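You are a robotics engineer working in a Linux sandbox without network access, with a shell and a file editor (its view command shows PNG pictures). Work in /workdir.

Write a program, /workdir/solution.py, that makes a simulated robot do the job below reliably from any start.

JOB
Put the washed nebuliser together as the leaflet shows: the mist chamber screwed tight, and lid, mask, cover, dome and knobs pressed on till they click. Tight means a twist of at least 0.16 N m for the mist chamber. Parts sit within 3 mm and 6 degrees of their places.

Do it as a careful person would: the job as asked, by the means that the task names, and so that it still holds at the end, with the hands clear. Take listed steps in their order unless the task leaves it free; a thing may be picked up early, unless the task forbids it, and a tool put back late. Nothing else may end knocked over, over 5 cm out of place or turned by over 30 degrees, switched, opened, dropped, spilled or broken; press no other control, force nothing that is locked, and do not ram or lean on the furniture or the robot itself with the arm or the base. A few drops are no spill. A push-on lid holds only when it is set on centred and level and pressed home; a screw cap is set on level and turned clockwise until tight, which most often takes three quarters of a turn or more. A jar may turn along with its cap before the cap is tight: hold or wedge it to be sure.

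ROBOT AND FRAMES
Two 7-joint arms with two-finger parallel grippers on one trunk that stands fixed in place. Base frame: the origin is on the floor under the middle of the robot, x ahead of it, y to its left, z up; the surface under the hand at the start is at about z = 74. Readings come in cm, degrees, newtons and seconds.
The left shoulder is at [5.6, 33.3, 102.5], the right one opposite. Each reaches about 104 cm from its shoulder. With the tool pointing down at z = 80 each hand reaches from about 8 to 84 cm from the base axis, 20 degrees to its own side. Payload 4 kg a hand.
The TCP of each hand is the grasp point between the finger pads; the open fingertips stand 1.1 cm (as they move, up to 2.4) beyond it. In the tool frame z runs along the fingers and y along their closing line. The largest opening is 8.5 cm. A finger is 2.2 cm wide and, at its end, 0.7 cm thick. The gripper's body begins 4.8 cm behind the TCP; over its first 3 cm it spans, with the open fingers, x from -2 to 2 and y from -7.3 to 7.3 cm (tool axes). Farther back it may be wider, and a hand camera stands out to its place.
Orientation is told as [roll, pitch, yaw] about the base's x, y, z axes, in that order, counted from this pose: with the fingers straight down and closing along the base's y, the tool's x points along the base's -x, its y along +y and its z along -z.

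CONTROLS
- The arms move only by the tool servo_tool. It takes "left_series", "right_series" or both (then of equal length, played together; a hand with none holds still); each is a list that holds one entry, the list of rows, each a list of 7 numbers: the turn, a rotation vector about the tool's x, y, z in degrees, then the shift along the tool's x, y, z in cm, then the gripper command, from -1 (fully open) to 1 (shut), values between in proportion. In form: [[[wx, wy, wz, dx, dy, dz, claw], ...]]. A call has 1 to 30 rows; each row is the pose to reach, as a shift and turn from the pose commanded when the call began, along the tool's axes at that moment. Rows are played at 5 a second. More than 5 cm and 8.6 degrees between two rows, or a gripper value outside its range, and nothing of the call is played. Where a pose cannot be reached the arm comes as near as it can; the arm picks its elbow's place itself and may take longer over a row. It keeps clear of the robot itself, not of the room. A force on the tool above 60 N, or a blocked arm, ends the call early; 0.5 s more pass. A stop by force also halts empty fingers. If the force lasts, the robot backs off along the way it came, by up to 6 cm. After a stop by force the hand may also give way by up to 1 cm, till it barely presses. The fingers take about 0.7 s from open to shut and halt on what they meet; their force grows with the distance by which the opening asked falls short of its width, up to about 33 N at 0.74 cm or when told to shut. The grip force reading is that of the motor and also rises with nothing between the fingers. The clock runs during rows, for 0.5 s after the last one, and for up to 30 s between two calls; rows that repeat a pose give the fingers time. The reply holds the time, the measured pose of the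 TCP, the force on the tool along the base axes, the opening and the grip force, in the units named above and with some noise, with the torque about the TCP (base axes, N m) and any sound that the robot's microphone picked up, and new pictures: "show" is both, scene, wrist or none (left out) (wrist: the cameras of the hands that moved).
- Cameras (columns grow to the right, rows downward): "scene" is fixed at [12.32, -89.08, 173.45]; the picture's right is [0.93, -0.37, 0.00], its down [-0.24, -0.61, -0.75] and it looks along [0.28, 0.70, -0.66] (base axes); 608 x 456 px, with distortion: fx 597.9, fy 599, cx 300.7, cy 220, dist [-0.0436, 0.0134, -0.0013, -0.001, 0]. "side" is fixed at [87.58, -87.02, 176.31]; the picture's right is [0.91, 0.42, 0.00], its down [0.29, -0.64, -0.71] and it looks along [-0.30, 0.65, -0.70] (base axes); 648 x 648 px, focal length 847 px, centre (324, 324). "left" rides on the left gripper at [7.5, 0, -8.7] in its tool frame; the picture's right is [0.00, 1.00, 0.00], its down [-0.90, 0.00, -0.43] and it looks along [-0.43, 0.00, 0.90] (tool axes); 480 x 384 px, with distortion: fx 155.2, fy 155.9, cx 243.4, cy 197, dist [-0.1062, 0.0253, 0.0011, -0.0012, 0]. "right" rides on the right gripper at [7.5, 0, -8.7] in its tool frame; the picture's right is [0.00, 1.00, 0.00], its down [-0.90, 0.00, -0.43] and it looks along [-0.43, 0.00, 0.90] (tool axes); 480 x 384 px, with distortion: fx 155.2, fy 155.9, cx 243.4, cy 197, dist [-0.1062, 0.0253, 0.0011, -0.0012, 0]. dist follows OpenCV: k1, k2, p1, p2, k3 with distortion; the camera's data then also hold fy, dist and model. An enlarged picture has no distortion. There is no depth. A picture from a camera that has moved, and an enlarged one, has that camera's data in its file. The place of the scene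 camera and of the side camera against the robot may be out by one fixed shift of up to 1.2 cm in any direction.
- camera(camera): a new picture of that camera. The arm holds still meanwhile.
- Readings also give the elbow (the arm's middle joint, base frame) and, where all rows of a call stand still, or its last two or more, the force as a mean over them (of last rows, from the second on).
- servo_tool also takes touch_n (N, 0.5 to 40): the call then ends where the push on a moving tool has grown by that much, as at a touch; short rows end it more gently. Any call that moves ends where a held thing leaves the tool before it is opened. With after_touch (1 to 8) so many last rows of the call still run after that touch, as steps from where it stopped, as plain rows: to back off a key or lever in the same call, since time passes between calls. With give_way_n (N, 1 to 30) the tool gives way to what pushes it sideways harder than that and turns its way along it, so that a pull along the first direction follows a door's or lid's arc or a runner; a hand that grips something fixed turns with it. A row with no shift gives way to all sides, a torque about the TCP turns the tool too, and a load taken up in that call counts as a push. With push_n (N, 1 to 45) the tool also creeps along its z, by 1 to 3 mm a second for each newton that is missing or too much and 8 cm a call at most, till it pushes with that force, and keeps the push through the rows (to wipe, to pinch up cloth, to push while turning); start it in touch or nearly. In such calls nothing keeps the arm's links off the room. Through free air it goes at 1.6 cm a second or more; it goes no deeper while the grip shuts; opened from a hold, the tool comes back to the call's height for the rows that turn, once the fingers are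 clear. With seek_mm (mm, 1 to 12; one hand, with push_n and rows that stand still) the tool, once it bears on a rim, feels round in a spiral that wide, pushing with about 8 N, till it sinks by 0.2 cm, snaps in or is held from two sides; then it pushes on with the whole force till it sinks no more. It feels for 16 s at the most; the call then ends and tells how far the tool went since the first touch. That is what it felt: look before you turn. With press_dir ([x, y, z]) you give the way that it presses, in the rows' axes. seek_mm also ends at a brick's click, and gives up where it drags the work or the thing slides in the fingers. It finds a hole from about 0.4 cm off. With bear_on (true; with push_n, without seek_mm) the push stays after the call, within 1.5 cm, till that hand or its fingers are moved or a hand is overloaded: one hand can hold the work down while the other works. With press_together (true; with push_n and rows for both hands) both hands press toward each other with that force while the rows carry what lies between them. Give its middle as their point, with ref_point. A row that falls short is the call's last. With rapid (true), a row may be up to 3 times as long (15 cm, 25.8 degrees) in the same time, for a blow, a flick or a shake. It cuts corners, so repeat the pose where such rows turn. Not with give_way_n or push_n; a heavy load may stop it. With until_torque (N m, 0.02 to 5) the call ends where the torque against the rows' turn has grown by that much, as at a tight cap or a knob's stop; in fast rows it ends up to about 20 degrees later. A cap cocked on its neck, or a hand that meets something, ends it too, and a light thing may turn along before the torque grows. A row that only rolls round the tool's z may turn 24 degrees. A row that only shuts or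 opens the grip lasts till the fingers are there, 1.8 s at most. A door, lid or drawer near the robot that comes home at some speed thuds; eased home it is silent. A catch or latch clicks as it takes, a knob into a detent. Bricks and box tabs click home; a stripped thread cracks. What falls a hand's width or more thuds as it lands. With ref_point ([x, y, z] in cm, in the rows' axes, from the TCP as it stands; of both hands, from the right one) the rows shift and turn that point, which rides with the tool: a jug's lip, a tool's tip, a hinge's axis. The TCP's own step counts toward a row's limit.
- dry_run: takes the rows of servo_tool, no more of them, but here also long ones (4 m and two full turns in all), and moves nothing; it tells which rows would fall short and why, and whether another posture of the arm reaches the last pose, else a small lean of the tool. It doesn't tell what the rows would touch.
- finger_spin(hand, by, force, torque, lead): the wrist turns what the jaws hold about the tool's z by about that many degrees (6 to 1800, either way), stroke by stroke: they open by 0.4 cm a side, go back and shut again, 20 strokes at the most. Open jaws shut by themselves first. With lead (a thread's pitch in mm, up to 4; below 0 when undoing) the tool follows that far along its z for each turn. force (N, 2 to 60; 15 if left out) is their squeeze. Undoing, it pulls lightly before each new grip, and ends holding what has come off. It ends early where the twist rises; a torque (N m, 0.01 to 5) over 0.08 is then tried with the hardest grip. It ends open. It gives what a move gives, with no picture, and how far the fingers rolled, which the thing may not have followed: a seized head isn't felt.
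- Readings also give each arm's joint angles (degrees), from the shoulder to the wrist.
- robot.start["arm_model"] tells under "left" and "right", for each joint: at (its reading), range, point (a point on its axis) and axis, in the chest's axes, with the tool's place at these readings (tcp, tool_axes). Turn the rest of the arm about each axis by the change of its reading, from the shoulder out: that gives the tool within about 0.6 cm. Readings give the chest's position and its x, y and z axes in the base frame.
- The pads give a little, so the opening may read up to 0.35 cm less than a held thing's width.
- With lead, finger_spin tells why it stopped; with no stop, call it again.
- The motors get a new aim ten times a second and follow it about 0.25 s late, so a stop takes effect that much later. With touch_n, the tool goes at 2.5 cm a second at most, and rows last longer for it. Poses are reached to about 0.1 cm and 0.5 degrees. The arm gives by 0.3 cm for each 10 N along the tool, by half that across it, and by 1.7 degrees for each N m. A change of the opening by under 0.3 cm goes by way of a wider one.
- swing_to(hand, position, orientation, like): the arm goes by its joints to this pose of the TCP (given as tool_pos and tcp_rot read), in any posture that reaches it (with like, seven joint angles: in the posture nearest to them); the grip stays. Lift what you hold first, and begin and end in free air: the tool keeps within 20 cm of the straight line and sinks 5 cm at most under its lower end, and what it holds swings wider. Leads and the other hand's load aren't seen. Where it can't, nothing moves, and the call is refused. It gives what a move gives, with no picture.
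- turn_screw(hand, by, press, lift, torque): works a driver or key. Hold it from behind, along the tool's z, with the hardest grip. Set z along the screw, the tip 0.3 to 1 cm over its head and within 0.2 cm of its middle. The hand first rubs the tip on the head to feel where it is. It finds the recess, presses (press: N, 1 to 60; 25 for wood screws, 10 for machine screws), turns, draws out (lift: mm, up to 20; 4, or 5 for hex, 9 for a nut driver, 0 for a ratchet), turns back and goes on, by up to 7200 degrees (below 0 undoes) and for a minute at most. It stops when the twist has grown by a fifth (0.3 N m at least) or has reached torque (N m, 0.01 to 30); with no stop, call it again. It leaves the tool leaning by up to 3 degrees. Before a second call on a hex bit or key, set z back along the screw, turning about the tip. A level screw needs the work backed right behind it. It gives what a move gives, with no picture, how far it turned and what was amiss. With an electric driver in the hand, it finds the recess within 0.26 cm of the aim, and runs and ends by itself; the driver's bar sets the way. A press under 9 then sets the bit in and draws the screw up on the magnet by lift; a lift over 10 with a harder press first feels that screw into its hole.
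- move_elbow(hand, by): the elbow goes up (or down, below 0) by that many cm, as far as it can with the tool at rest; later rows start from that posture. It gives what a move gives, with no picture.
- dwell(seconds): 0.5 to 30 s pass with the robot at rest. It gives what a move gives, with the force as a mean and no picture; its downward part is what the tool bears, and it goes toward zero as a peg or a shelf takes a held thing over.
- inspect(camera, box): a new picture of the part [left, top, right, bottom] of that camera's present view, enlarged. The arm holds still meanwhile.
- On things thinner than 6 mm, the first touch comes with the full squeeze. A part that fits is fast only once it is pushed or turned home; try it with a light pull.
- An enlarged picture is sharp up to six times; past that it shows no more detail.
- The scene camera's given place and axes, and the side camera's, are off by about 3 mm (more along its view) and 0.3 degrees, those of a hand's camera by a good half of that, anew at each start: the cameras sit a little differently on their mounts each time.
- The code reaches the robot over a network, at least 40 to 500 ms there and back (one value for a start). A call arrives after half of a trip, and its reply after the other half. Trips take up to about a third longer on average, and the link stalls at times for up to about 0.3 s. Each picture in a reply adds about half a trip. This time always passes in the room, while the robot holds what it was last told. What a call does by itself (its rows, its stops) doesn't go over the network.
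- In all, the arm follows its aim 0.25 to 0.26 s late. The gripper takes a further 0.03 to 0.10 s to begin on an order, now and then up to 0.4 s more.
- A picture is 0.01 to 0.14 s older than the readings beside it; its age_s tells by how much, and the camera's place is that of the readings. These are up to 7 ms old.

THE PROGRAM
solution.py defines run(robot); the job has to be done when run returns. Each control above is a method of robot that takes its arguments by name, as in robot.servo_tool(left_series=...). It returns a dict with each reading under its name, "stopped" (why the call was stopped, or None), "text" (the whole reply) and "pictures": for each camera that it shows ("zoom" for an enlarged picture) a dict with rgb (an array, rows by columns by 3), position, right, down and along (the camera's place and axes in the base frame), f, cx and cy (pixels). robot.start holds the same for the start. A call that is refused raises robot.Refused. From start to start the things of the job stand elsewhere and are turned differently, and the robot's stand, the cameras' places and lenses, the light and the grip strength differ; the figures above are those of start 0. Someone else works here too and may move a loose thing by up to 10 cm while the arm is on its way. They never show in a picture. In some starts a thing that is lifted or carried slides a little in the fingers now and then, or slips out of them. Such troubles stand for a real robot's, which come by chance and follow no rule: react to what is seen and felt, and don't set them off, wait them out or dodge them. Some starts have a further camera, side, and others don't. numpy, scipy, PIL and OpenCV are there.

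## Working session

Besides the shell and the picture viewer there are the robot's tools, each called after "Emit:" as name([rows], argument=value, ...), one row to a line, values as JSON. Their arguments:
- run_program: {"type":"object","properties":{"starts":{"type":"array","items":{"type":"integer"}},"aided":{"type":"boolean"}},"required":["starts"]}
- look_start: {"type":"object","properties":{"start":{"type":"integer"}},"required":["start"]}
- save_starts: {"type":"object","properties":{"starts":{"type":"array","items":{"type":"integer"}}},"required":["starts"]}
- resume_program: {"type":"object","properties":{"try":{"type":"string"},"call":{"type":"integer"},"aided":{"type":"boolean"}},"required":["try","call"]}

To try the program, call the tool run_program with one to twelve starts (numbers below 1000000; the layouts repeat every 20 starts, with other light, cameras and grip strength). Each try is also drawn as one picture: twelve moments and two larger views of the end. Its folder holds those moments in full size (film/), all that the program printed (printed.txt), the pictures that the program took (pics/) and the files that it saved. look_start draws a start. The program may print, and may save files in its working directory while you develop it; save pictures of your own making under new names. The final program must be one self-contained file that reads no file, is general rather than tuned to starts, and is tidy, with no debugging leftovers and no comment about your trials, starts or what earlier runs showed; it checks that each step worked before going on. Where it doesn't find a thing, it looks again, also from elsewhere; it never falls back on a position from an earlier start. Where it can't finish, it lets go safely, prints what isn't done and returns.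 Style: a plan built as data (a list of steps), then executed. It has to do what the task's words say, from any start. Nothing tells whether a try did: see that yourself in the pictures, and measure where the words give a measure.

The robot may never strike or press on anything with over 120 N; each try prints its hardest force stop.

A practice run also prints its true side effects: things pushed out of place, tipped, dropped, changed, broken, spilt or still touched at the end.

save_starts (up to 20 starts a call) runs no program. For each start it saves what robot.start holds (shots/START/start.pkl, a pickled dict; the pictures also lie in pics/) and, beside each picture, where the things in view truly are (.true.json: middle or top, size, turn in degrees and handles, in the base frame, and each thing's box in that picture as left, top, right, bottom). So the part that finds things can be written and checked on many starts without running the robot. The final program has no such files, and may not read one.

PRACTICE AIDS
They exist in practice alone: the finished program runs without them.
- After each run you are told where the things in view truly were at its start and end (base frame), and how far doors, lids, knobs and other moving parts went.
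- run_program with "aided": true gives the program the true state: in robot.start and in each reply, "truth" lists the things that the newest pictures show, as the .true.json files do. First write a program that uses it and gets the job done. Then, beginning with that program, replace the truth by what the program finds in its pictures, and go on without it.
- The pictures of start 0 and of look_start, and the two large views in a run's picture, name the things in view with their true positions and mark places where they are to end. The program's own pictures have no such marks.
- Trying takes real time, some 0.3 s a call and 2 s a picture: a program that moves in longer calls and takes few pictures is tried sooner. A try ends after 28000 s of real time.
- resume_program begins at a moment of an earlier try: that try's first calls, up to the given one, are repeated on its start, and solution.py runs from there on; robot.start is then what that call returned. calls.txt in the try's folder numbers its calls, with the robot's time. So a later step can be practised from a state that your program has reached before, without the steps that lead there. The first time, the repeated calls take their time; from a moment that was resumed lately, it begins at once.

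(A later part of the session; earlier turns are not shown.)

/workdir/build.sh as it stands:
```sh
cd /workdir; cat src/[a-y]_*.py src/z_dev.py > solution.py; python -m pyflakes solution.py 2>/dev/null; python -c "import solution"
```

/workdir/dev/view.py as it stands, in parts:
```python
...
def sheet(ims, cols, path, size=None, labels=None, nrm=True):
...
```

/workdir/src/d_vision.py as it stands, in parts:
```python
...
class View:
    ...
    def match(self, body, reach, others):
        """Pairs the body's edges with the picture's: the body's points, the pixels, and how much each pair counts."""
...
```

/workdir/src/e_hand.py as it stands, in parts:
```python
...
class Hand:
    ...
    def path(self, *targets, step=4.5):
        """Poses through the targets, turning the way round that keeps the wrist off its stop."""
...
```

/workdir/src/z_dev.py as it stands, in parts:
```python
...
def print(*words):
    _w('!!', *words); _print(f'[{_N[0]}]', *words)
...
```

```bash
cd /workdir; cat src/b_shapes.py src/f_bench.py; ls runs/022_start64 runs/022_start64/pics | head -150
```

```text
# ---------------------------------------------------------------- shapes

class Turned:
    """A solid turned round an upright axis at `at`, given by its outline of (radius, height)."""

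    def __init__(self, outline, at=(0, 0, 0)):
        self.outline, self.at = outline, np.array(at, float)
        self.sides = list(zip(outline, outline[1:]))

    def edges(self, eye, spacing):
        eye = eye - self.at
        for r, z in dict.fromkeys(self.outline):
            if r > 0:
                a = np.linspace(0, 2 * np.pi, max(12, int(2 * np.pi * r / spacing)), endpoint=False)
                yield (np.stack([r * np.cos(a), r * np.sin(a), z + 0 * a], 1) + self.at,
                       np.stack([-np.sin(a), np.cos(a), 0 * a], 1))
        for (r0, z0), (r1, z1) in self.sides:
            if z1 - z0 > 0.4:
                cos = (r0 + (r1 - r0) / (z1 - z0) * (eye[2] - z0)) / max(math.hypot(*eye[:2]), 1e-6)
                for side in (-1, 1) if abs(cos) < 0.95 else ():
                    out = turn('z', heading(eye) + side * math.degrees(math.acos(cos)))[:, 0]
                    yield line(self.at + r0 * out + z0 * UP, self.at + r1 * out + z1 * UP, spacing)

    def hides(self, points, rays):
        (x, y, z), (dx, dy, dz) = (points - self.at).T, rays.T
        hit = np.zeros(len(points), bool)
        with np.errstate(all='ignore'):
            for (r0, z0), (r1, z1) in self.sides:
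                if z0 == z1:
                    t = (z0 - z) / dz
                    r = np.hypot(x + t * dx, y + t * dy)
                    hit |= (t > 0.03) & ((r - r0) * (r - r1) < 0)
                    continue
                slope = (r1 - r0) / (z1 - z0)
                r = r0 + slope * (z - z0)
                a, b = dx * dx + dy * dy - (slope * dz) ** 2, x * dx + y * dy - slope * dz * r
                root = np.sqrt(b * b - a * (x * x + y * y - r * r))
                for t in ((-b - root) / a, (-b + root) / a):
                    hit |= (t > 0.03) & ((z + t * dz - z0) * (z + t * dz - z1) < 0)
        return hit

    def distance(self, points):
        d = points - self.at
        r, best = np.hypot(d[:, 0], d[:, 1]), np.inf
        for (r0, z0), (r1, z1) in self.sides:
            if z1 > z0:
                beyond = np.stack([r - max(r0, r1), abs(d[:, 2] - (z0 + z1) / 2) - (z1 - z0) / 2], 1)
                best = np.minimum(best, box_distance(beyond))
        return best

    def skin(self):
        a = np.radians(np.arange(0, 360, 15))
        return np.vstack([np.stack([r * np.cos(a), r * np.sin(a), z + 0 * a], 1) for r, z in self.outline]) + self.at


class Block:
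    """A box with rounded edges."""

    def __init__(self, low, high, rounding=0.0):
        low, high = np.array(low, float), np.array(high, float)
        self.at, self.half, self.rounding = (low + high) / 2, abs(high - low) / 2, rounding

    def edges(self, eye, spacing):
        """The outline, with more points round the corners than along the sides."""
        sight = normed(self.at - eye)
        outs = circle(sight, 12 + int(12 * self.rounding / spacing))
        corners = self.at - eye + lattice(*[[-1, 1]] * 3) * (self.half - self.rounding)
        corners = corners[((outs @ corners.T + self.rounding) / (corners @ sight)).argmax(1)]
        rim = eye + corners + self.rounding * normed(np.cross(corners, np.cross(outs, corners)))
        steps = np.roll(rim, -1, axis=0) - rim
        counts = np.maximum(np.linalg.norm(steps, axis=1) / spacing, 2).astype(int)
        i = np.repeat(np.arange(len(rim)), counts)
        shares = (np.cumsum(counts)[i] - np.arange(len(i)) - 0.5) / counts[i]
        yield rim[i] + shares[:, None] * steps[i], normed(steps[i])

    def hides(self, points, rays):
        half = self.half - 0.3 * self.rounding
        with np.errstate(all='ignore'):
            t0, t1 = (self.at - half - points) / rays, (self.at + half - points) / rays
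        enter, leave = np.minimum(t0, t1).max(1), np.maximum(t0, t1).min(1)
        return leave > np.maximum(enter, 0) + 0.03 + self.rounding

    def distance(self, points):
        return box_distance(abs(points - self.at) - self.half)

    def skin(self):
        return self.at + lattice(*(np.linspace(-h, h, 2 + int(h * 1.5)) for h in self.half))


def box_distance(beyond):
    return np.linalg.norm(np.maximum(beyond, 0), axis=1) + np.minimum(beyond.max(1), 0)


def line(a, b, spacing):
    n = max(2, int(np.linalg.norm(b - a) / spacing))
    return a + (np.arange(n)[:, None] + 0.5) / n * (b - a), np.tile(normed(b - a), (n, 1))


def square_to(axis):
    """Two directions at right angles to an axis and to each other."""
    u = normed(np.cross(axis, [1.0, 0.1, 0.01]))
    return np.array([u, np.cross(axis, u)])


def circle(axis, count):
    angles = np.linspace(0, 2 * np.pi, count, endpoint=False)
    return np.stack([np.cos(angles), np.sin(angles)], 1) @ square_to(axis)


def rod(radius, height, at=(0, 0, 0)):
    return Turned([(0, 0), (radius, 0), (radius, height), (0, height)], at)


def plug(radius, height, bevel):
    return Turned([(0, 0), (radius - bevel, 0), (radius, bevel), (radius, height - bevel),
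                   (radius - bevel, height), (0, height)])


def well(inner, outer, height, at):
    return Turned([(outer, 0), (outer, height), (inner, height), (inner, 0)], at)


def cap(inner, outer, depth, height):
    return Turned([(0, depth), (inner, depth), (inner, 0), (outer, 0), (outer, height), (0, height)])


class Kind:
    """What a thing looks like and where the fingers take it.

    tints: log ratios of red and of blue to green, against the table; shade: the range of its log brightness.
    grip: the width between the fingers, and how high their tips stand over its foot, to put it in its place.
    waists: further widths, with their heights, at which it can be taken when it lies otherwise.
    """

    def __init__(self, name, pieces, tints=(), shade=(-2.2, 0.6), grip=(0, 0), waists=(), round=True, reversible=False):
        self.name, self.pieces, self.tints, self.shade = name, pieces, tints, shade
        self.width, self.tips = grip
        self.round, self.reversible = round, reversible
        self.skin = np.vstack([piece.skin() for piece in pieces])
        self.height = self.skin[:, 2].max()
        self.radius = np.hypot(*self.skin.T[:2]).max()
        self.size = np.linalg.norm(self.skin - UP * self.height / 2, axis=1).max()
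        sides = [turn('z', angle) for angle in range(0, 360, 15 if round else 180)]
        self.handles = [(self.height / 2, end * UP, self.height) for end in (-1, 1)]
        self.handles += [(height, R[:, 0], width) for width, height in waists for R in sides]
        self.handles += [(self.tips + 0.7, R[:, 1], self.width) for R in sides]

    def resembles(self, other):
        return any(math.dist(a, b) < 0.3 for a in self.tints for b in other.tints)


@dataclass(eq=False)
class Body:
    kind: Kind
    pose: Pose
    score: float = 0.0
    support: float = 0.0

    @property
    def middle(self):
        return self.pose.out(UP * self.kind.height / 2)

    def skin(self):
        return self.pose.out(self.kind.skin)

    def reversed(self):
        return Body(self.kind, self.pose @ Pose(UP * self.kind.height, turn('x', 180)), self.score)

    def upright(self):
        return self.pose.tilt() < 6

    def foot(self):
        return self.skin()[:, 2].min()

    def surroundings(self, margin):
        return self.middle + (self.kind.size + margin) * AROUND

    def hides(self, points, eye):
        points = self.pose.into(points)
        rays = normed(self.pose.into(eye) - points)
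        return np.any([piece.hides(points, rays) for piece in self.kind.pieces], 0)

    def distance(self, points):
        points = self.pose.into(points)
        return np.min([piece.distance(points) for piece in self.kind.pieces], 0)

    def edges(self, eye, spacing, others=()):
        """Points on the edges that the eye sees, and the edges' directions there."""
        found = [edge for piece in self.kind.pieces for edge in piece.edges(self.pose.into(eye), spacing)]
        points = self.pose.out(np.vstack([edge[0] for edge in found]))
        along = np.vstack([edge[1] for edge in found]) @ self.pose.R.T
        seen = ~np.any([body.hides(points, eye) for body in (self, *others)], 0)
        return points[seen], along[seen]

    def outline(self, eye):
        """Points that the eye sees within the body's outline, and points just outside it."""
        steps = np.linspace(-1, 1, 29) * (self.kind.size + 0.6)
        points = self.middle + lattice(steps, steps) @ square_to(normed(self.middle - eye))
        within = self.hides(points + normed(points - eye) * self.kind.size, eye)
        near = cv2.dilate(within.reshape(29, 29).astype(np.uint8), np.ones((5, 5), np.uint8)).ravel() > 0
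        return points[within], points[near & ~within]



# ---------------------------------------------------------------- the bench

@dataclass(frozen=True)
class Grasp:
    hand: Hand
    pose: Pose
    width: float
    opening: float
    merit: float


def righting(held, width):
    """The tool's pose over a level spot that sets a held part on it as upright as the hand's bulk allows."""
    up = held.pose.R[:, 2]
    ideal = np.clip(math.degrees(math.atan2(-up[0], -up[2])), -60, 40) * (abs(up[1]) < 0.7)
    lowest = np.vstack([held.skin(), fingers(width).skin])
    for lean in np.linspace(ideal, 0, 13):
        R = tool_axes(0, lean)
        floor = (lowest @ R[2]).min()
        if (BULK.skin @ R[2]).min() > floor + 0.8:
            break
    return Pose(-np.append(R[:2] @ held.middle, floor), R)


def pinches(body, point, closing, width):
    """Poses of the tool with a point of a body between the pads, and the fingertips clear of what it lies on."""
    tip = tip_length(width)
    for lean, aside in lattice(range(-60, 41, 10), (-0.6, 0, 0.6)) if abs(closing[2]) < 0.55 else ():
        R = tool_axes(heading(closing) - 90, lean, math.degrees(math.asin(closing[2])))
        deepest = Pose(point - R @ [aside, 0, tip - 0.9], R)
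        least = max(body.foot() + 0.2 - deepest.out(fingers(width).skin)[:, 2].min(), 0)
        for pose in (deepest.shifted((least + rise) * UP) for rise in (0, 0.2, 0.4)):
            x, _, z = pose.into(point)
            if abs(x) < 0.9 and z < tip - 0.3 and body.distance(pose.out(fingers(width + 0.4).skin)).min() > 0:
                yield pose
                break


class Bench:
    """What is known to stand where, and the grasps that it leaves room for."""

    def __init__(self, hands):
        self.hands = hands
        self.unit, self.loose, self.mounted = None, [], {}
        self.homes = self.ground = self.area = None
        self.tried = []

    def bodies(self, *but):
        unit = [self.unit, Body(HOUSING, self.unit.pose)] if self.unit else []
        return [body for body in unit + self.loose + list(self.mounted.values()) if body not in but]

    def parts(self, kind):
        return [body for body in self.loose if body.kind is kind]

    def base_of(self, step):
        return next(body for body in self.bodies(*self.loose) if body.kind is step.onto)

    def seat_of(self, step):
        return self.base_of(step).pose @ placed(*step.seat)

    def move_unit(self, pose):
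        for body in self.mounted.values():
            body.pose = pose @ self.unit.pose.inverse() @ body.pose
        self.unit.pose = pose

    def missing(self, kind):
        known = self.bodies() + [hand.held for hand in self.hands if hand.held]
        return sum(step.part is kind for step in PLAN) > sum(body.kind is kind for body in known)

    def admit(self, body):
        """Takes a sighting for a part, if one is missing and no other stands there."""
        rivals = self.loose + [other for other in self.mounted.values() if other.kind.tints == body.kind.tints]
        if self.missing(body.kind) and all(other.distance(body.middle[None])[0] > 0.3 for other in rivals):
            self.loose.append(body)

    def take_stock(self, views, kinds, least):
        """Notes the parts that stand in these pictures and are missing so far."""
        housing = Body(HOUSING, self.unit.pose)
        found = [body for kind in kinds if self.missing(kind)
                 for view in views for body in sightings(view, kind, self.bodies())]
        for body in ranked(found):
            if body.score > least and housing.distance(body.middle[None])[0] > 0:
                self.admit(body)

    def strike_off(self, view, hidden):
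        """Forgets the parts that a picture shows to be gone from where they were."""
        for body in list(self.loose):
            others = hidden + self.bodies(body)
            covered = any(other.hides(body.middle[None], view.eye)[0] for other in others)
            if view.shows(body.skin()).all() and not covered and colouring(view, body, others) < 0.12:
                self.loose.remove(body)

    def mark_out(self):
        """Fixes the ground that the job's things take up, and the area between it and the robot."""
        corners = [body.skin()[:, :2] for body in self.bodies()]
        self.homes = np.array([body.middle for body in self.bodies()])
        self.ground = ConvexHull(np.vstack(corners)).equations
        self.area = ConvexHull(np.vstack(corners + [hand.shoulder[:2] for hand in self.hands])).equations

    def gaps(self, points):
        return np.min([body.distance(points) for body in self.bodies()], 0)

    def clearance(self, points, *but):
        """The least distance from these points to the things that are known."""
        least = 5.0
        for body in self.bodies(*but):
            near = points[np.linalg.norm(points - body.middle, axis=1) < body.kind.size + least]
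            if len(near):
                least = min(least, body.distance(near).min())
        return least

    def spot_at(self, view, pixel, kind):
        """Where a part is that shows at a pixel, if it rests on what lies behind it."""
        ray = np.array([view.on_level(pixel, z) for z in np.arange(TABLE + 22, TABLE, -0.25)])
        behind = ray[np.argmax(np.append(self.gaps(ray)[:-1] < 0.1, True))]
        return view.on_level(pixel, behind[2] + 0.6 * kind.size)

    def free_spots(self, kind):
        """Places with room for a part, among and in front of where the job's things stood, the roomiest first."""
        spots = lattice(np.arange(20, 80, 2.5), np.arange(-50, 50, 2.5), [TABLE + 1])
        beyond = spots[:, None] - self.homes
        in_front = ((beyond[..., 0] < 1) & (abs(beyond[..., 1]) < 7)).any(1)
        spots = spots[in_front & (outside(self.ground, spots) < -kind.radius)]
        gaps = self.gaps(spots) - kind.radius
        order = np.argsort(-np.minimum(gaps, 7) + 0.03 * np.linalg.norm(spots - self.unit.pose.p, axis=1))
        return [spots[i] - UP for i in order if gaps[i] > 1.5]

    def grasps(self, hand, poses, width, rise, openings, *but):
        """Those of these poses that the hand reaches and has room at, best first; ones tried before come last."""
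        grasps = []
        for pose in poses:
            if hand.reaches(pose) and hand.reaches(pose.shifted(rise * UP)):
                bulk = pose.out(BULK.skin)
                far_out = np.clip((outside(self.area, bulk) - 0.4 * (bulk[:, 2] - TABLE)).max(), 0, 25)
                between = pose.out(fingers(width).skin * [1, 0.3, 1])
                free = min(self.clearance(np.vstack([bulk, between]), *but), bulk[:, 2].min() - TABLE - 0.5, 2.0)
                for opening in np.minimum(width + np.array(openings), 8.5):
                    swept = pose.out(np.vstack([fingers(width).skin, fingers(opening).skin]))
                    room = min(self.clearance(swept, *but), free)
                    if room > 0.3:
                        break
                repeats = sum(apart(pose.p, other.p) < 2 and np.trace(pose.R.T @ other.R) > 2.5 for other in self.tried)
                narrowed = opening < min(width + openings[0], 8.5)
                merit = room - 0.08 * far_out - 0.3 * narrowed - abs(hand.posture(pose)[2]) / 500
                if room > -0.15 and merit > -0.7:
                    grasps.append(Grasp(hand, pose, width, opening, merit - repeats))
        return sorted(grasps, key=lambda grasp: -grasp.merit)

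    def upright_grasps(self, hand, kind, pose, rise, openings, *but):
        """Ways to hold a standing part from straight above and go up by `rise`."""
        yaws = heading(pose.R[:, 0]) + np.array([0, 180]) if not kind.round else range(0, 360, 15)
        poses = [Pose(pose.p + UP * (kind.tips + tip_length(kind.width)), tool_axes(yaw)) for yaw in yaws]
        return self.grasps(hand, poses, kind.width, rise, openings, *but)

    def placings(self, hand, step):
        seat = self.seat_of(step)
        under = [body for body in self.mounted.values() if apart(body.pose.p, seat.p) < 1]
        held = self.parts(step.part)
        return self.upright_grasps(hand, step.part, seat, step.entry + 3, [0.8], self.unit, *under, *held)

    def leaning_grasps(self, hand, body):
        """Ways to take a part however it lies."""
        frame, grasps = body.pose, []
        if body.kind.round:
            frame = frame @ placed(0, 0, 0, heading((frame.R[2, 1], -frame.R[2, 0])))
        for height, closing, width in body.kind.handles:
            poses = pinches(body, frame.out(height * UP), frame.R @ closing, width)
            grasps += self.grasps(hand, poses, width, 11, [2.0, 1.1], body)
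        return grasps

    def setting_down(self, hand, held, width, step):
        """A way to set the held part down, as upright as it can be, where a hand can take it on to its place."""
        placers = [other for other in self.hands if self.placings(other, step)] or self.hands
        tool, ways = righting(held, width), []
        for spot in self.free_spots(held.kind):
            if any(27 < other.posture(Pose(spot + 4 * UP, FINGERS_DOWN))[0] < 68 for other in placers):
                poses = [placed(*spot, yaw) @ tool for yaw in range(0, 360, 20)]
                ways += self.grasps(hand, poses, width, 11, [2.0])[:1]
                if ways and ways[-1].merit > min(1.2, tool.out(BULK.skin)[:, 2].min() - 0.9):
                    break
        return max(ways, key=lambda way: way.merit, default=None)

    def moving_grasp(self, body, step):
        """The grasp that best brings a part to stand where it is handy."""
        def worth(grasp):
            held = Body(body.kind, grasp.pose.inverse() @ body.pose)
            tool = righting(held, grasp.width)
            off_centre = abs(held.middle[0])
            return (2 * min(grasp.merit, 1.0) - (tool @ held.pose).tilt() / 15 - 0.1 * off_centre
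                    - (2 - abs(tool.R[2, 2]) - abs(grasp.pose.R[2, 2])))

        grasps = [grasp for hand in self.hands for grasp in self.leaning_grasps(hand, body)]
        for grasp in sorted(grasps, key=worth, reverse=True)[:12]:
            if self.setting_down(grasp.hand, Body(body.kind, grasp.pose.inverse() @ body.pose), grasp.width, step):
                return grasp
        return None
runs/022_start64:
calls.txt
film
film.png
pics
printed.txt
solution.py

runs/022_start64/pics:
000_left.json
000_left.png
000_right.json
000_right.png
000_scene.json
000_scene.png
000_side.json
000_side.png
007_zoom.json
007_zoom.png
010_zoom.json
010_zoom.png
012_zoom.json
012_zoom.png
014_zoom.json
014_zoom.png
017_zoom.json
017_zoom.png
019_zoom.json
019_zoom.png
023_zoom.json
023_zoom.png
025_zoom.json
025_zoom.png
028_zoom.json
028_zoom.png
030_zoom.json
030_zoom.png
033_zoom.json
033_zoom.png
035_zoom.json
035_zoom.png
038_zoom.json
038_zoom.png
042_zoom.json
042_zoom.png
045_zoom.json
045_zoom.png
047_zoom.json
047_zoom.png
051_zoom.json
051_zoom.png
057_zoom.json
057_zoom.png
060_zoom.json
060_zoom.png
061_zoom.json
061_zoom.png
075_zoom.json
075_zoom.png
079_zoom.json
079_zoom.png
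084_zoom.json
084_zoom.png
086_zoom.json
086_zoom.png
087_zoom.json
087_zoom.png
098_zoom.json
098_zoom.png
102_zoom.json
102_zoom.png
106_zoom.json
106_zoom.png
108_zoom.json
108_zoom.png
109_zoom.json
109_zoom.png
123_zoom.json
123_zoom.png
127_zoom.json
127_zoom.png
131_zoom.json
131_zoom.png
133_zoom.json
133_zoom.png
134_zoom.json
134_zoom.png
148_zoom.json
148_zoom.png
152_zoom.json
152_zoom.png
157_zoom.json
157_zoom.png
159_zoom.json
159_zoom.png
160_zoom.json
160_zoom.png
169_zoom.json
169_zoom.png
173_zoom.json
173_zoom.png
177_zoom.json
177_zoom.png
179_zoom.json
179_zoom.png
180_zoom.json
180_zoom.png
191_zoom.json
191_zoom.png
194_zoom.json
194_zoom.png
199_zoom.json
199_zoom.png
202_zoom.json
202_zoom.png
203_zoom.json
203_zoom.png
212_zoom.json
212_zoom.png
216_zoom.json
216_zoom.png
221_zoom.json
221_zoom.png
223_zoom.json
223_zoom.png
224_zoom.json
224_zoom.png
233_zoom.json
233_zoom.png
237_zoom.json
237_zoom.png
241_zoom.json
241_zoom.png
244_zoom.json
244_zoom.png
245_zoom.json
245_zoom.png
257_zoom.json
257_zoom.png
262_zoom.json
262_zoom.png
266_zoom.json
266_zoom.png
268_zoom.json
268_zoom.png
269_zoom.json
269_zoom.png
280_zoom.json
280_zoom.png
283_zoom.json
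```

View /workdir/runs/022_start64/film.png

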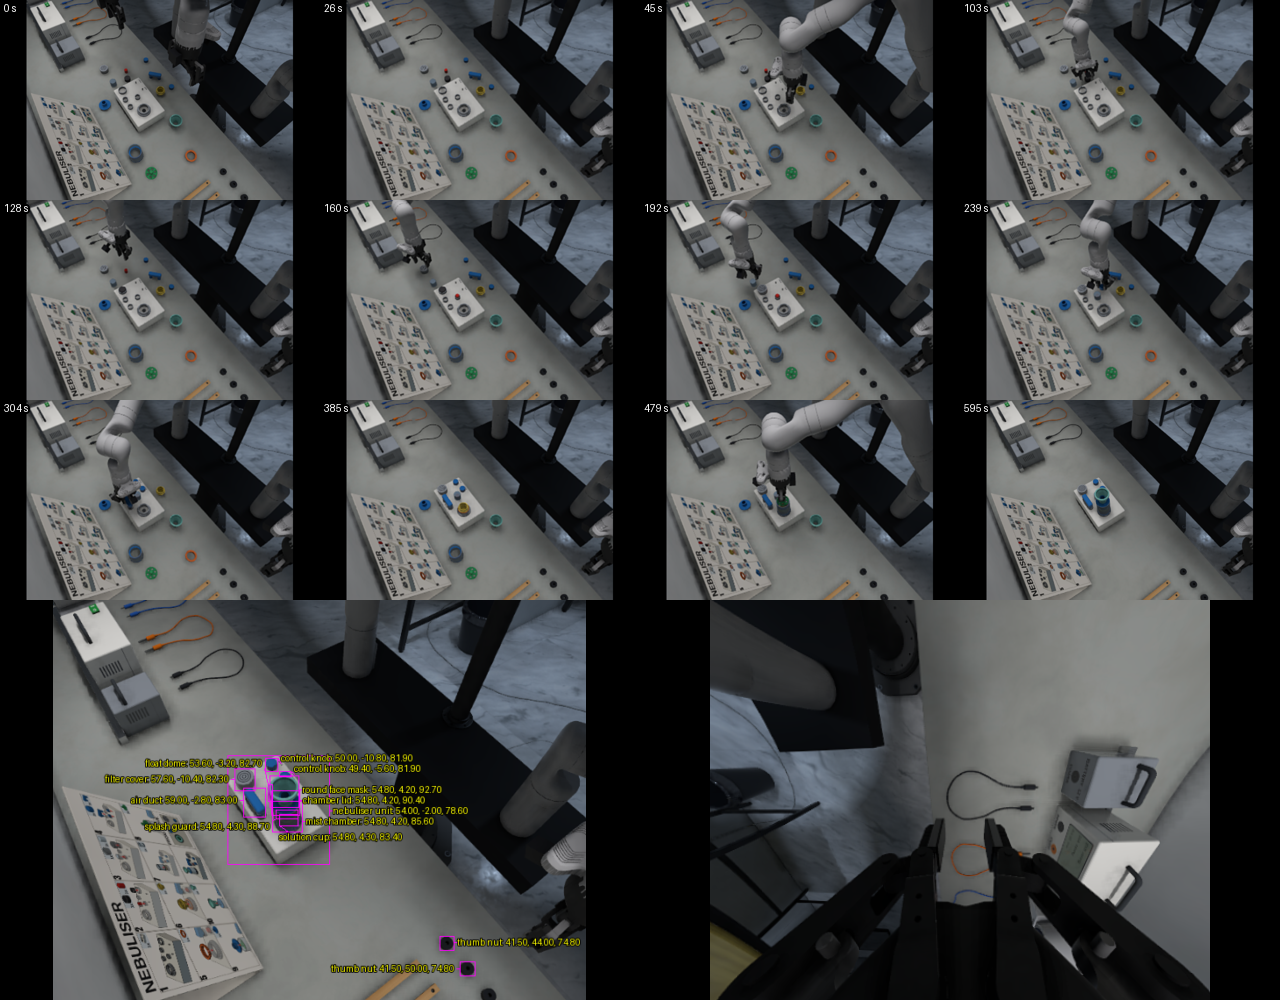

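```bash
cd /workdir; ls runs/022_start64/pics/*.png | tail -22; cat dev/ns.py; cat dev/sum.py
```

```text
runs/022_start64/pics/291_zoom.png
runs/022_start64/pics/304_zoom.png
runs/022_start64/pics/308_zoom.png
runs/022_start64/pics/315_zoom.png
runs/022_start64/pics/317_zoom.png
runs/022_start64/pics/318_zoom.png
runs/022_start64/pics/329_zoom.png
runs/022_start64/pics/334_zoom.png
runs/022_start64/pics/338_zoom.png
runs/022_start64/pics/340_zoom.png
runs/022_start64/pics/341_zoom.png
runs/022_start64/pics/352_zoom.png
runs/022_start64/pics/354_zoom.png
runs/022_start64/pics/355_zoom.png
runs/022_start64/pics/363_zoom.png
runs/022_start64/pics/365_zoom.png
runs/022_start64/pics/366_zoom.png
runs/022_start64/pics/367_zoom.png
runs/022_start64/pics/368_zoom.png
runs/022_start64/pics/369_zoom.png
runs/022_start64/pics/370_zoom.png
runs/022_start64/pics/371_zoom.png
import sys,glob,numpy as np
sys.path.insert(0,'/workdir/dev')
from view import *
d=glob.glob(f'/workdir/runs/{sys.argv[1]}*')[0]; pat=sys.argv[2] if len(sys.argv)>2 else ''
fs=sorted(glob.glob(d+'/n*.jpg'))
if '-' in pat: a,b=map(int,pat.split('-')); fs=[f for f in fs if a<=int(f.split('/')[-1][1:4])<=b]
elif pat[:1].isdigit(): fs=[f for f in fs if int(f.split('/')[-1][1:4]) in map(int,pat.split(','))]
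else: fs=[f for f in fs if pat in f.split('/')[-1]]
w=int(sys.argv[3]) if len(sys.argv)>3 else 400
sheet([np.array(Image.open(f)) for f in fs],min(len(fs),1920//w),'/workdir/v/a.png',size=(w,w*4//5),labels=[f.split('/')[-1][1:-4] for f in fs],nrm=False)
import sys,glob,re
for d in sorted(glob.glob(f'/workdir/runs/{sys.argv[1]}*')):
    print('==',d.split('/')[-1]); row=''
    for l in open(d+'/log.txt'):
        l=l.rstrip()
        z=lambda: re.findall(r'\[([^\]]*)\]',l)[-1].split()[-1]
        if re.match(r'#\[\d+\] pick',l):
            row+=' | '+l.split()[3][:5]
        elif re.match(r'#\[\d+\] grip',l) and float(l.split()[2])<0.6: row+=' g'+l.split()[2]
        elif re.match(r'#\[\d+\] hold',l):
            a=re.findall(r'\(([\d.]+), array\(\[(.*?)\]\), ([\d.]+)\)',l); s,o,t=a['SLID' in l]; o=[float(v) for v in o.split(',')]
            if float(s)<.6 or abs(o[2])>.12 or float(t)>2 or 'SLID' in l: row+=f" H{l.split()[0][1:]}{s},{o[0]},{o[2]},{t}"+'S'*('SLID' in l)
        elif re.match(r'#\[\d+\] base',l) and float(l.split()[2])<0.6: row+=' b'+l.split()[2]
        elif re.match(r'#\[\d+\] check',l) and (float(l.split()[2])<0.7 or abs(float(z()))>.12): row+=' c'+l.split()[2]+','+z()
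        elif l.startswith('#    touch'): row+=' t'+z()
        elif l.startswith('#    press'): row+=' P'+l.split()[2]+':'+z()
        elif l.startswith('#    seek'): row+=' SEEK'+z()
        elif l.startswith('#    spin'): row+=' spin'+l.split()[2]+':'+z()
        elif l.startswith('!!'): row+=' <'+l[3:50].split(':')[-1].strip()[:22]+'>'
    print(row)
```

```bash
cd /workdir; sh build.sh; tail -3 solution.py
```

```text
def _noted_let_in(self, hand, goal, step):
    _T['goal'] = goal; return _let_in(self, hand, goal, step)
Job.let_in = _noted_let_in
```

Emit:
run_program(starts=[64,61])

```text
start 64: the program ran to its end; ended at 561 s after 313 calls; force stops 0; side effects: none; picture: runs/023_start64/film.png
truly, at the start (base frame, cm): nebuliser unit middle [54.0, -2.0, 78.6], turned -90.0 degrees; tank seal middle [48.4, 31.3, 74.7], turned 180.0 degrees; solution cup middle [40.8, -2.8, 75.8], turned 39.0 degrees; splash guard middle [66.3, 27.4, 75.6], turned 46.0 degrees; air duct middle [37.6, -12.5, 76.0], turned 133.0 degrees; air filter middle [50.5, -19.8, 75.0], turned -161.0 degrees; water float middle [48.5, -24.8, 75.2], turned -149.0 degrees; mist chamber middle [67.7, 17.7, 77.7], turned -127.0 degrees; chamber lid middle [67.7, -12.3, 75.7], turned -60.0 degrees; round face mask middle [45.0, 15.5, 76.7], turned 74.0 degrees; filter cover middle [58.0, -32.6, 75.2], turned -28.0 degrees; float dome middle [58.1, -21.2, 75.7], turned -55.0 degrees; control knob middle [35.2, -25.5, 74.9], turned -11.0 degrees; control knob middle [34.2, -2.4, 74.9], turned -119.0 degrees; battery pack middle [70.0, -52.0, 80.8], turned -90.0 degrees
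truly, at the end (base frame, cm): nebuliser unit middle [54.0, -2.0, 78.6], turned -90.0 degrees; tank seal middle [54.9, 4.3, 83.1], turned -150.0 degrees; solution cup middle [54.8, 4.3, 83.4], turned -126.0 degrees; splash guard middle [54.9, 4.2, 88.7], turned 60.0 degrees; air duct middle [59.0, -2.8, 83.0], turned -90.0 degrees; air filter middle [57.6, -10.3, 82.0], turned 154.0 degrees; water float middle [53.7, -3.1, 82.2], turned -134.0 degrees; mist chamber middle [54.8, 4.2, 85.6], turned 87.0 degrees; chamber lid middle [54.9, 4.2, 90.3], turned -60.0 degrees; round face mask middle [54.9, 4.2, 92.5], turned 90.0 degrees; filter cover middle [57.6, -10.4, 82.3], turned -28.0 degrees; float dome middle [53.6, -3.2, 82.7], turned -71.0 degrees; control knob middle [49.4, -5.6, 81.9], turned 4.0 degrees; control knob middle [50.0, -10.8, 81.9], turned -105.0 degrees; thumb nut middle [41.5, 50.0, 74.8], turned 90.0 degrees; thumb nut middle [41.5, 56.0, 74.8], turned 90.0 degrees
[72] The nebuliser is put together.

start 61: the program ran to its end; ended at 726 s after 390 calls; force stops 0; side effects: none; picture: runs/023_start61/film.png
truly, at the start (base frame, cm): nebuliser unit middle [43.9, -2.8, 78.6], turned -90.0 degrees; tank seal middle [57.6, 10.4, 74.7], turned 89.0 degrees; solution cup middle [40.3, 35.6, 75.8], turned -35.0 degrees; splash guard middle [38.7, 15.6, 75.6], turned -119.0 degrees; air duct middle [30.5, -38.2, 76.0], turned 179.0 degrees; air filter middle [40.5, -30.5, 75.0], turned -140.0 degrees; water float middle [28.8, -24.6, 75.2], turned -69.0 degrees; mist chamber middle [25.4, 28.1, 77.7], turned -144.0 degrees; chamber lid middle [47.4, 25.0, 75.7], turned 18.0 degrees; round face mask middle [27.3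, 1.3, 76.7], turned 67.0 degrees; filter cover middle [47.9, -32.7, 75.2], turned 33.0 degrees; float dome middle [40.3, -20.9, 75.7], turned -177.0 degrees; control knob middle [56.1, -0.3, 74.9], turned 76.0 degrees; control knob middle [58.0, -7.8, 74.9], turned -46.0 degrees; nebuliser leaflet middle [73.5, 1.7, 87.3], turned -94.0 degrees; battery pack middle [60.0, -52.0, 80.8], turned -90.0 degrees
truly, at the end (base frame, cm): nebuliser unit middle [43.9, -2.8, 78.6], turned -90.0 degrees; tank seal middle [44.7, 3.3, 83.1], turned -166.0 degrees; solution cup middle [44.6, 3.3, 83.4], turned -65.0 degrees; splash guard middle [44.6, 3.4, 88.7], turned -119.0 degrees; air duct middle [48.9, -3.7, 83.0], turned -90.0 degrees; air filter middle [47.4, -11.3, 82.0], turned -160.0 degrees; water float middle [43.5, -4.0, 82.2], turned -56.0 degrees; mist chamber middle [44.6, 3.4, 85.6], turned -172.0 degrees; chamber lid middle [44.6, 3.4, 90.3], turned -11.0 degrees; round face mask middle [44.6, 3.4, 92.5], turned 79.0 degrees; filter cover middle [47.5, -11.2, 82.3], turned 33.0 degrees; float dome middle [43.5, -4.0, 82.7], turned 138.0 degrees; control knob middle [39.9, -11.6, 81.9], turned 106.0 degrees; control knob middle [39.3, -6.4, 81.9], turned -16.0 degrees; winder cheek middle [47.0, 55.0, 76.8], turned -90.0 degrees; thumb nut middle [31.5, 50.0, 74.8], turned 90.0 degrees
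[1] air filter: it is not where it was seen
[81] The nebuliser is put together.
```

```bash
cd /workdir; cat > solution.py <<'E'
import re
def run(robot):
    print('\n'.join(l for l in robot.start['text'].split('\n') if not re.match(r'(chest|left_j|right_j|left_e|right_e)', l)))
    print(list(robot.start.keys()))
E
```

```text
(no output)
```

Emit:
resume_program(try="022_start64", call=307)

```text
start 64: the program ran to its end; ended at 554 s after 0 calls; force stops 0; side effects: nb lid is still touched; picture: runs/024_start64/film.png
truly, at the start (base frame, cm): nebuliser unit middle [54.0, -2.0, 78.6], turned -90.0 degrees; tank seal middle [48.4, 31.3, 74.7], turned 180.0 degrees; solution cup middle [40.8, -2.8, 75.8], turned 39.0 degrees; splash guard middle [66.3, 27.4, 75.6], turned 46.0 degrees; air duct middle [37.6, -12.5, 76.0], turned 133.0 degrees; air filter middle [50.5, -19.8, 75.0], turned -161.0 degrees; water float middle [48.5, -24.8, 75.2], turned -149.0 degrees; mist chamber middle [67.7, 17.7, 77.7], turned -127.0 degrees; chamber lid middle [67.7, -12.3, 75.7], turned -60.0 degrees; round face mask middle [45.0, 15.5, 76.7], turned 74.0 degrees; filter cover middle [58.0, -32.6, 75.2], turned -28.0 degrees; float dome middle [58.1, -21.2, 75.7], turned -55.0 degrees; control knob middle [35.2, -25.5, 74.9], turned -11.0 degrees; control knob middle [34.2, -2.4, 74.9], turned -119.0 degrees; battery pack middle [70.0, -52.0, 80.8], turned -90.0 degrees
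truly, at the end (base frame, cm): nebuliser unit middle [54.0, -2.0, 78.6], turned -90.0 degrees; tank seal middle [54.7, 4.2, 83.1], turned -149.0 degrees; solution cup middle [54.8, 4.2, 83.4], turned -126.0 degrees; splash guard middle [55.3, 3.7, 88.9], turned 54.0 degrees; air duct middle [59.0, -2.9, 83.0], turned -91.0 degrees; air filter middle [57.6, -10.3, 82.0], turned 154.0 degrees; water float middle [53.5, -3.1, 82.2], turned -135.0 degrees; mist chamber middle [54.8, 4.2, 85.6], turned 89.0 degrees; chamber lid middle [54.9, 4.2, 91.3], turned -60.0 degrees; round face mask middle [44.3, 14.6, 76.7], turned 74.0 degrees; filter cover middle [57.6, -10.4, 82.3], turned -28.0 degrees; float dome middle [53.6, -3.2, 82.7], turned -71.0 degrees; control knob middle [49.4, -5.5, 82.0], turned 4.0 degrees; control knob middle [50.0, -10.8, 81.9], turned -104.0 degrees; nebuliser leaflet middle [84.5, 5.5, 87.3], turned -91.0 degrees; black lead middle [41.7, -59.0, 74.3]
time_s: 554.3
left_tool_pos: [55.36, 4.06, 95.25]
left_tcp_rot: [0.1, 0.1, 148.1]
left_wrist_force: [0.6, 0.1, 10.5]
left_mean force: [0.55, 0.09, 4.22]
left_moment: [0.04, -0.02, 0.01]
left_grip_width: 0.0
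left_gripper_force: 32.8
right_tool_pos: [38.15, -50.04, 105.31]
right_tcp_rot: [-0.5, -0.1, -90.2]
right_wrist_force: [0.2, 0.1, -0.5]
right_mean force: [-0.05, 0.3, -0.04]
right_moment: [0.04, -0.01, -0.02]
right_grip_width: 3.28
right_gripper_force: 0.0
left joints allow a turn about the tool's z of: [200.0, -200.0]
['stopped', 'text', 'time_s', 'left_tool_pos', 'left_tcp_rot', 'left_wrist_force', 'left_mean force', 'left_moment', 'left_grip_width', 'left_gripper_force', 'left_joint angles', 'left_elbow', 'right_tool_pos', 'right_tcp_rot', 'right_wrist_force', 'right_mean force', 'right_moment', 'right_grip_width', 'right_gripper_force', 'right_joint angles', 'right_elbow', "left joints allow a turn about the tool's z of", 'chest position', 'chest axes', 'pictures', 'arm_model']
```

```bash
cd /workdir; sh build.sh; cat src/d_vision.py | sed -n 1,200p; cat dev/view.py | head -40; python - <<'E'
import sys; sys.path.insert(0,'dev')
from view import *
d='runs/022_start64/pics/'
ns=[317,318,329,340,341,352,354,355,363,366]
sheet([np.array(Image.open(d+f'{n}_zoom.png').convert('RGB')) for n in ns],4,'v/a.png',size=(480,384),labels=[str(n) for n in ns])
E
```

```text
# ---------------------------------------------------------------- seeing

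class View:
    """A picture with its camera; `mount` is the measured error of the camera's given place."""

    def __init__(self, picture, mount=np.zeros(6)):
        self.picture = picture
        self.f = np.array([picture['f'], picture.get('fy', picture['f'])], float)
        self.centre = np.array([picture['cx'], picture['cy']], float)
        self.size = np.array(picture['rgb'].shape[1::-1], float)
        axes = np.array([picture['right'], picture['down'], picture['along']], float).T
        self.given = Pose(np.array(picture['position'], float), Rotation.from_matrix(axes).as_matrix())
        self.remount(mount)
        rgb = picture['rgb'].astype(np.float32)
        self.tone = cv2.GaussianBlur(np.log(rgb + 12), (0, 0), 0.9)
        colour = np.log(cv2.GaussianBlur(rgb, (0, 0), 1.0) + 4)
        colour = np.dstack([colour[..., 0] - colour[..., 1], colour[..., 2] - colour[..., 1], colour.mean(2)])
        self.colour = colour - table_colour(colour)
        dx, dy = (cv2.Sobel(self.tone, cv2.CV_32F, i, 1 - i, scale=1 / 8) for i in (1, 0))
        xx, yy, xy = (dx * dx).sum(2), (dy * dy).sum(2), (dx * dy).sum(2)
        self.grain = np.dstack([xx - yy, 2 * xy]) / (xx + yy + 0.03 ** 2)[..., None]

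    def remount(self, mount):
        self.camera = self.given @ Pose(mount[:3], spin(mount[3:]))
        self.eye = self.camera.p

    def project(self, points):
        d = self.camera.into(points)
        xy = d[..., :2] / np.maximum(d[..., 2:], 1e-3)
        if self.picture.get('dist') is not None:
            k1, k2 = self.picture['dist'][:2]
            r2 = (xy * xy).sum(-1, keepdims=True)
            xy = xy * (1 + r2 * (k1 + r2 * k2))
        return xy * self.f + self.centre

    def on_level(self, pixel, z):
        ray = self.camera.R @ np.append((pixel - self.centre) / self.f, 1)
        return self.eye + ray * (z - self.eye[2]) / ray[2]

    def scale(self, point):
        """Pixels to the centimetre at a point."""
        return self.f[0] / max(self.camera.into(point)[2], 1)

    def shows(self, points, margin=3):
        pixels = self.project(points)
        return np.all((pixels > margin) & (pixels < self.size - margin), -1)

    def across(self, points, along):
        """Pixels of edge points, and the directions across the edges there."""
        pixels = self.project(points)
        t = normed(self.project(points + 0.01 * along) - pixels)
        return pixels, np.stack([-t[:, 1], t[:, 0]], 1)

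    def likeness(self, kind):
        """For each pixel, from 0 to 1, how like the kind's colour it is."""
        red, blue = self.colour[..., 0], self.colour[..., 1]
        off = np.min([np.hypot(red - r, blue - b) / (0.02 + 0.3 * math.hypot(r, b)) for r, b in kind.tints], 0)
        low, high = kind.shade
        beyond = np.maximum(np.maximum(low - self.colour[..., 2], self.colour[..., 2] - high), 0) / 0.15
        return np.exp(-np.square(off * off) / 2 - beyond * beyond / 2).astype(np.float32)

    def nearest_edges(self, pixels, across, reach):
        """How far across from each pixel the likeliest edge lies, and how strong it is."""
        s = np.arange(-reach - 1.5, reach + 1.6, 0.5)
        probe = pixels[:, None] + s[None, :, None] * across[:, None]
        beside = (across[:, ::-1] * [1, -1])[:, None]
        tone = sum(sample(self.tone, probe + k * beside) for k in (-2, 0, 2)) / 3
        step, s = np.linalg.norm(tone[:, 4:] - tone[:, :-4], axis=2), s[2:-2]
        peak = (step[:, 1:-1] >= step[:, :-2]) & (step[:, 1:-1] > step[:, 2:])
        merit = peak * np.sqrt(step[:, 1:-1]) * np.exp(-0.7 * (s[1:-1] / reach) ** 2)
        i, j = np.arange(len(pixels)), merit.argmax(1) + 1
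        a, b, c = step[i, j - 1], step[i, j], step[i, j + 1]
        offset = s[j] + np.clip(0.25 * (a - c) / np.minimum(a - 2 * b + c, -1e-9), -0.5, 0.5)
        return offset, b * (merit.max(1) > 0)

    def match(self, body, reach, others):
        """Pairs the body's edges with the picture's: the body's points, the pixels, and how much each pair counts."""
        points, along = body.edges(self.eye, 0.1, others)
        seen, scale = self.shows(points, 5), self.scale(body.middle)
        if seen.sum() >= 20:
            pixels, across = self.across(points[seen], along[seen])
            offset, strength = self.nearest_edges(pixels, across, max(reach * scale, 2.0))
            yield (self, body.pose.into(points[seen]), pixels + offset[:, None] * across, across,
                   np.full(len(pixels), scale), np.clip((strength - 0.025) / 0.1, 0, 1))

    def unexplained(self, kind, known):
        """The likeness to a kind, toned down where known things of much the same colour stand."""
        kept = np.ones(self.colour.shape[:2], np.float32)
        for body in known:
            for piece in body.kind.pieces if body.kind.resembles(kind) else ():
                points = body.pose.out(piece.skin())
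                if self.shows(points).any():
                    hull = cv2.convexHull(self.project(points).clip(-1e4, 1e4).astype(np.int32))
                    cv2.fillConvexPoly(kept, hull, 0.4 * (body.kind is UNIT or body.kind.tints != kind.tints))
        return kept * self.likeness(kind)

    def patches(self, kind, likeness, point):
        """For each pixel, how like the middle of a patch of the kind's size, at the distance of a point, it is."""
        radius = 0.55 * kind.size * self.scale(point)
        return cv2.GaussianBlur(likeness, (0, 0), radius) - 0.8 * cv2.blur(likeness, (int(7 * radius) | 1,) * 2)

    def spots(self, kind, likeness, most):
        """The pixels in the middle of the likeliest such patches, leaving out those on the robot's own stand."""
        point, found = self.on_level(self.size / 2, TABLE), []
        patches = self.patches(kind, likeness, point)
        while len(found) < most and patches.max() > 0.1:
            pixel = cv2.minMaxLoc(patches)[3]
            cv2.circle(patches, pixel, 1 + int(1.2 * kind.size * self.scale(point)), 0.0, -1)
            if self.on_level(np.array(pixel), TABLE)[0] > NEAREST:
                found.append(np.array(pixel) + 0.5)
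        return found


def sample(image, pixels):
    pixels = (pixels - 0.5).astype(np.float32)
    return cv2.remap(image, pixels[..., 0], pixels[..., 1], cv2.INTER_LINEAR)


def table_colour(colour):
    """The commonest light grey of a picture, which is the table's or the unit's."""
    pixels = colour[::4, ::4].reshape(-1, 3)
    pixels = pixels[np.abs(pixels[:, :2]).max(1) < 0.22]
    if len(pixels) < 50:
        return np.array([0, 0, np.median(colour[..., 2])], np.float32)
    return np.median(pixels[pixels[:, 2] >= np.percentile(pixels[:, 2], 45)], 0)


def ranked(bodies):
    return sorted(bodies, key=lambda body: -body.score)


def agreement(view, body, shifts, others=(), grain=None):
    """For each shift of the body, from -1 to 1, how well the picture has edges where the body has."""
    points, along = body.edges(view.eye, body.kind.size / 12, others)
    seen = view.shows(points)
    if seen.sum() < 10:
        return np.zeros(len(shifts))
    _, n = view.across(points[seen], along[seen])
    found = sample(view.grain if grain is None else grain, view.project(points[seen] + shifts[:, None]))
    return (found * np.stack([n[:, 0] ** 2 - n[:, 1] ** 2, 2 * n[:, 0] * n[:, 1]], 1)).sum(2).mean(1)


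def filling(view, body, shifts, likeness):
    """For each shift of the body, from -1 to 1, how well its colour fills its outline and ends there."""
    within, around = (sample(likeness, view.project(points + shifts[:, None])).mean(1)
                      for points in body.outline(view.eye))
    return within - 1.5 * around


def slide(view, body, span, others=(), likeness=None, axes=np.eye(3)[:2]):
    """Shifts the body along two axes, by up to `span`, to where the picture agrees best."""
    steps = np.linspace(-span, span, 15)
    shifts = lattice(steps, steps) @ axes
    grain = cv2.GaussianBlur(view.grain, (0, 0), max(0.5, span / 14 * view.scale(body.middle)))
    merit = agreement(view, body, shifts, others, grain)
    if likeness is not None:
        merit = merit + filling(view, body, shifts, likeness)
    body.pose, body.score = body.pose.shifted(shifts[merit.argmax()]), merit.max()
    return body


def fit(views, body, freedom, others=(), reaches=(0.3, 0.15, 0.08), frame=None):
    """Moves the body till its edges lie on those of one picture or several; its score becomes the share found.

    freedom: how far it may be expected to shift along and turn about the axes of `frame`.
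    """
    frame = frame or Pose(body.middle, np.eye(3))
    first, spread = frame.inverse() @ body.pose, np.array(freedom, float)
    free, x = np.flatnonzero(spread), np.zeros(6)

    def misses(x):
        body.pose = frame @ Pose(x[:3], spin(x[3:])) @ first
        return np.concatenate([((view.project(body.pose.out(points)) - pixels) * across).sum(1) / scale
                               for view, points, pixels, across, scale, _ in matches])

    for reach in reaches:
        matches = [match for view in np.atleast_1d(views) for match in view.match(body, reach, others)]
        if not matches:
            body.score = 0.0
            break
        scale, weights = (np.concatenate([match[i] for match in matches]) for i in (4, 5))
        for _ in range(3):
            miss = misses(x)
            slopes = np.stack([(misses(x + 0.01 * np.eye(6)[i]) - miss) / 0.01 for i in free], 1)
            w = weights / (1 + (miss / np.maximum(reach / 3, 0.5 / scale)) ** 2) / 0.1 ** 2
            x[free] -= np.linalg.solve(slopes.T * w @ slopes + np.diag(spread[free] ** -2),
                                       slopes.T @ (w * miss) + x[free] / spread[free] ** 2)
        found = np.minimum(2 * weights, 1) * (abs(misses(x)) < 0.04 + 0.7 / scale)
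        body.score, body.support = float(found.mean()), float((found - 0.5).sum())
    return body


def align(view, unit, span, others=()):
    """The unit as a picture shows it, where it is known to within `span` and a few degrees."""
    tries = [slide(view, Body(unit.kind, unit.pose @ placed(0, 0, 0, yaw)), span, others)
             for yaw in (-3, -1.5, 0, 1.5, 3)]
    return fit(view, ranked(tries)[0], [0.5, 0.5, 0, 0, 0, 2], others)


import numpy as np, cv2
from PIL import Image
def norm(im, g=0.75):
    a=im.astype(np.float32); hi=np.percentile(a,99.5)
    return (np.clip(a/hi,0,1)**g*255).astype(np.uint8)
def sheet(ims, cols, path, size=None, labels=None, nrm=True):
    if size is None: size=(ims[0].shape[1],ims[0].shape[0])
    rows=(len(ims)+cols-1)//cols
    W=np.zeros((rows*size[1],cols*size[0],3),np.uint8)
    for j,im in enumerate(ims):
        a=cv2.resize(norm(im) if nrm else im,size,interpolation=cv2.INTER_AREA if im.shape[1]>size[0] else cv2.INTER_CUBIC)
        if labels: cv2.putText(a,str(labels[j]),(3,14),cv2.FONT_HERSHEY_SIMPLEX,0.45,(255,255,0),1,cv2.LINE_AA)
        W[(j//cols)*size[1]:(j//cols+1)*size[1],(j%cols)*size[0]:(j%cols+1)*size[0]]=a
    Image.fromarray(W).save(path)
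def ortho(p, c, z, half, ppc, yaw=0):
    from base import project
    n=int(2*half*ppc); g=(np.arange(n)+.5)/ppc-half
    X,Y=np.meshgrid(g,-g); cs,sn=np.cos(np.radians(yaw)),np.sin(np.radians(yaw))
    P=np.stack([c[0]+cs*X-sn*Y,c[1]+sn*X+cs*Y,np.full_like(X,z)],-1).reshape(-1,3)
    uv=project(p,P).reshape(n,n,2).astype(np.float32)-0.5
    return cv2.remap(p['rgb'],uv[...,0],uv[...,1],cv2.INTER_LINEAR)
def grid(im,half,ppc,step=1):
    im=im.copy(); n=im.shape[0]
    for k in np.arange(-int(half),int(half)+.01,step):
        q=int(round((k+half)*ppc)); col=(255,0,0) if abs(k)<1e-6 else (0,120,255)
        im[max(q,0):q+1,::4]=col; im[::4,max(q,0):q+1]=col
    return im
```

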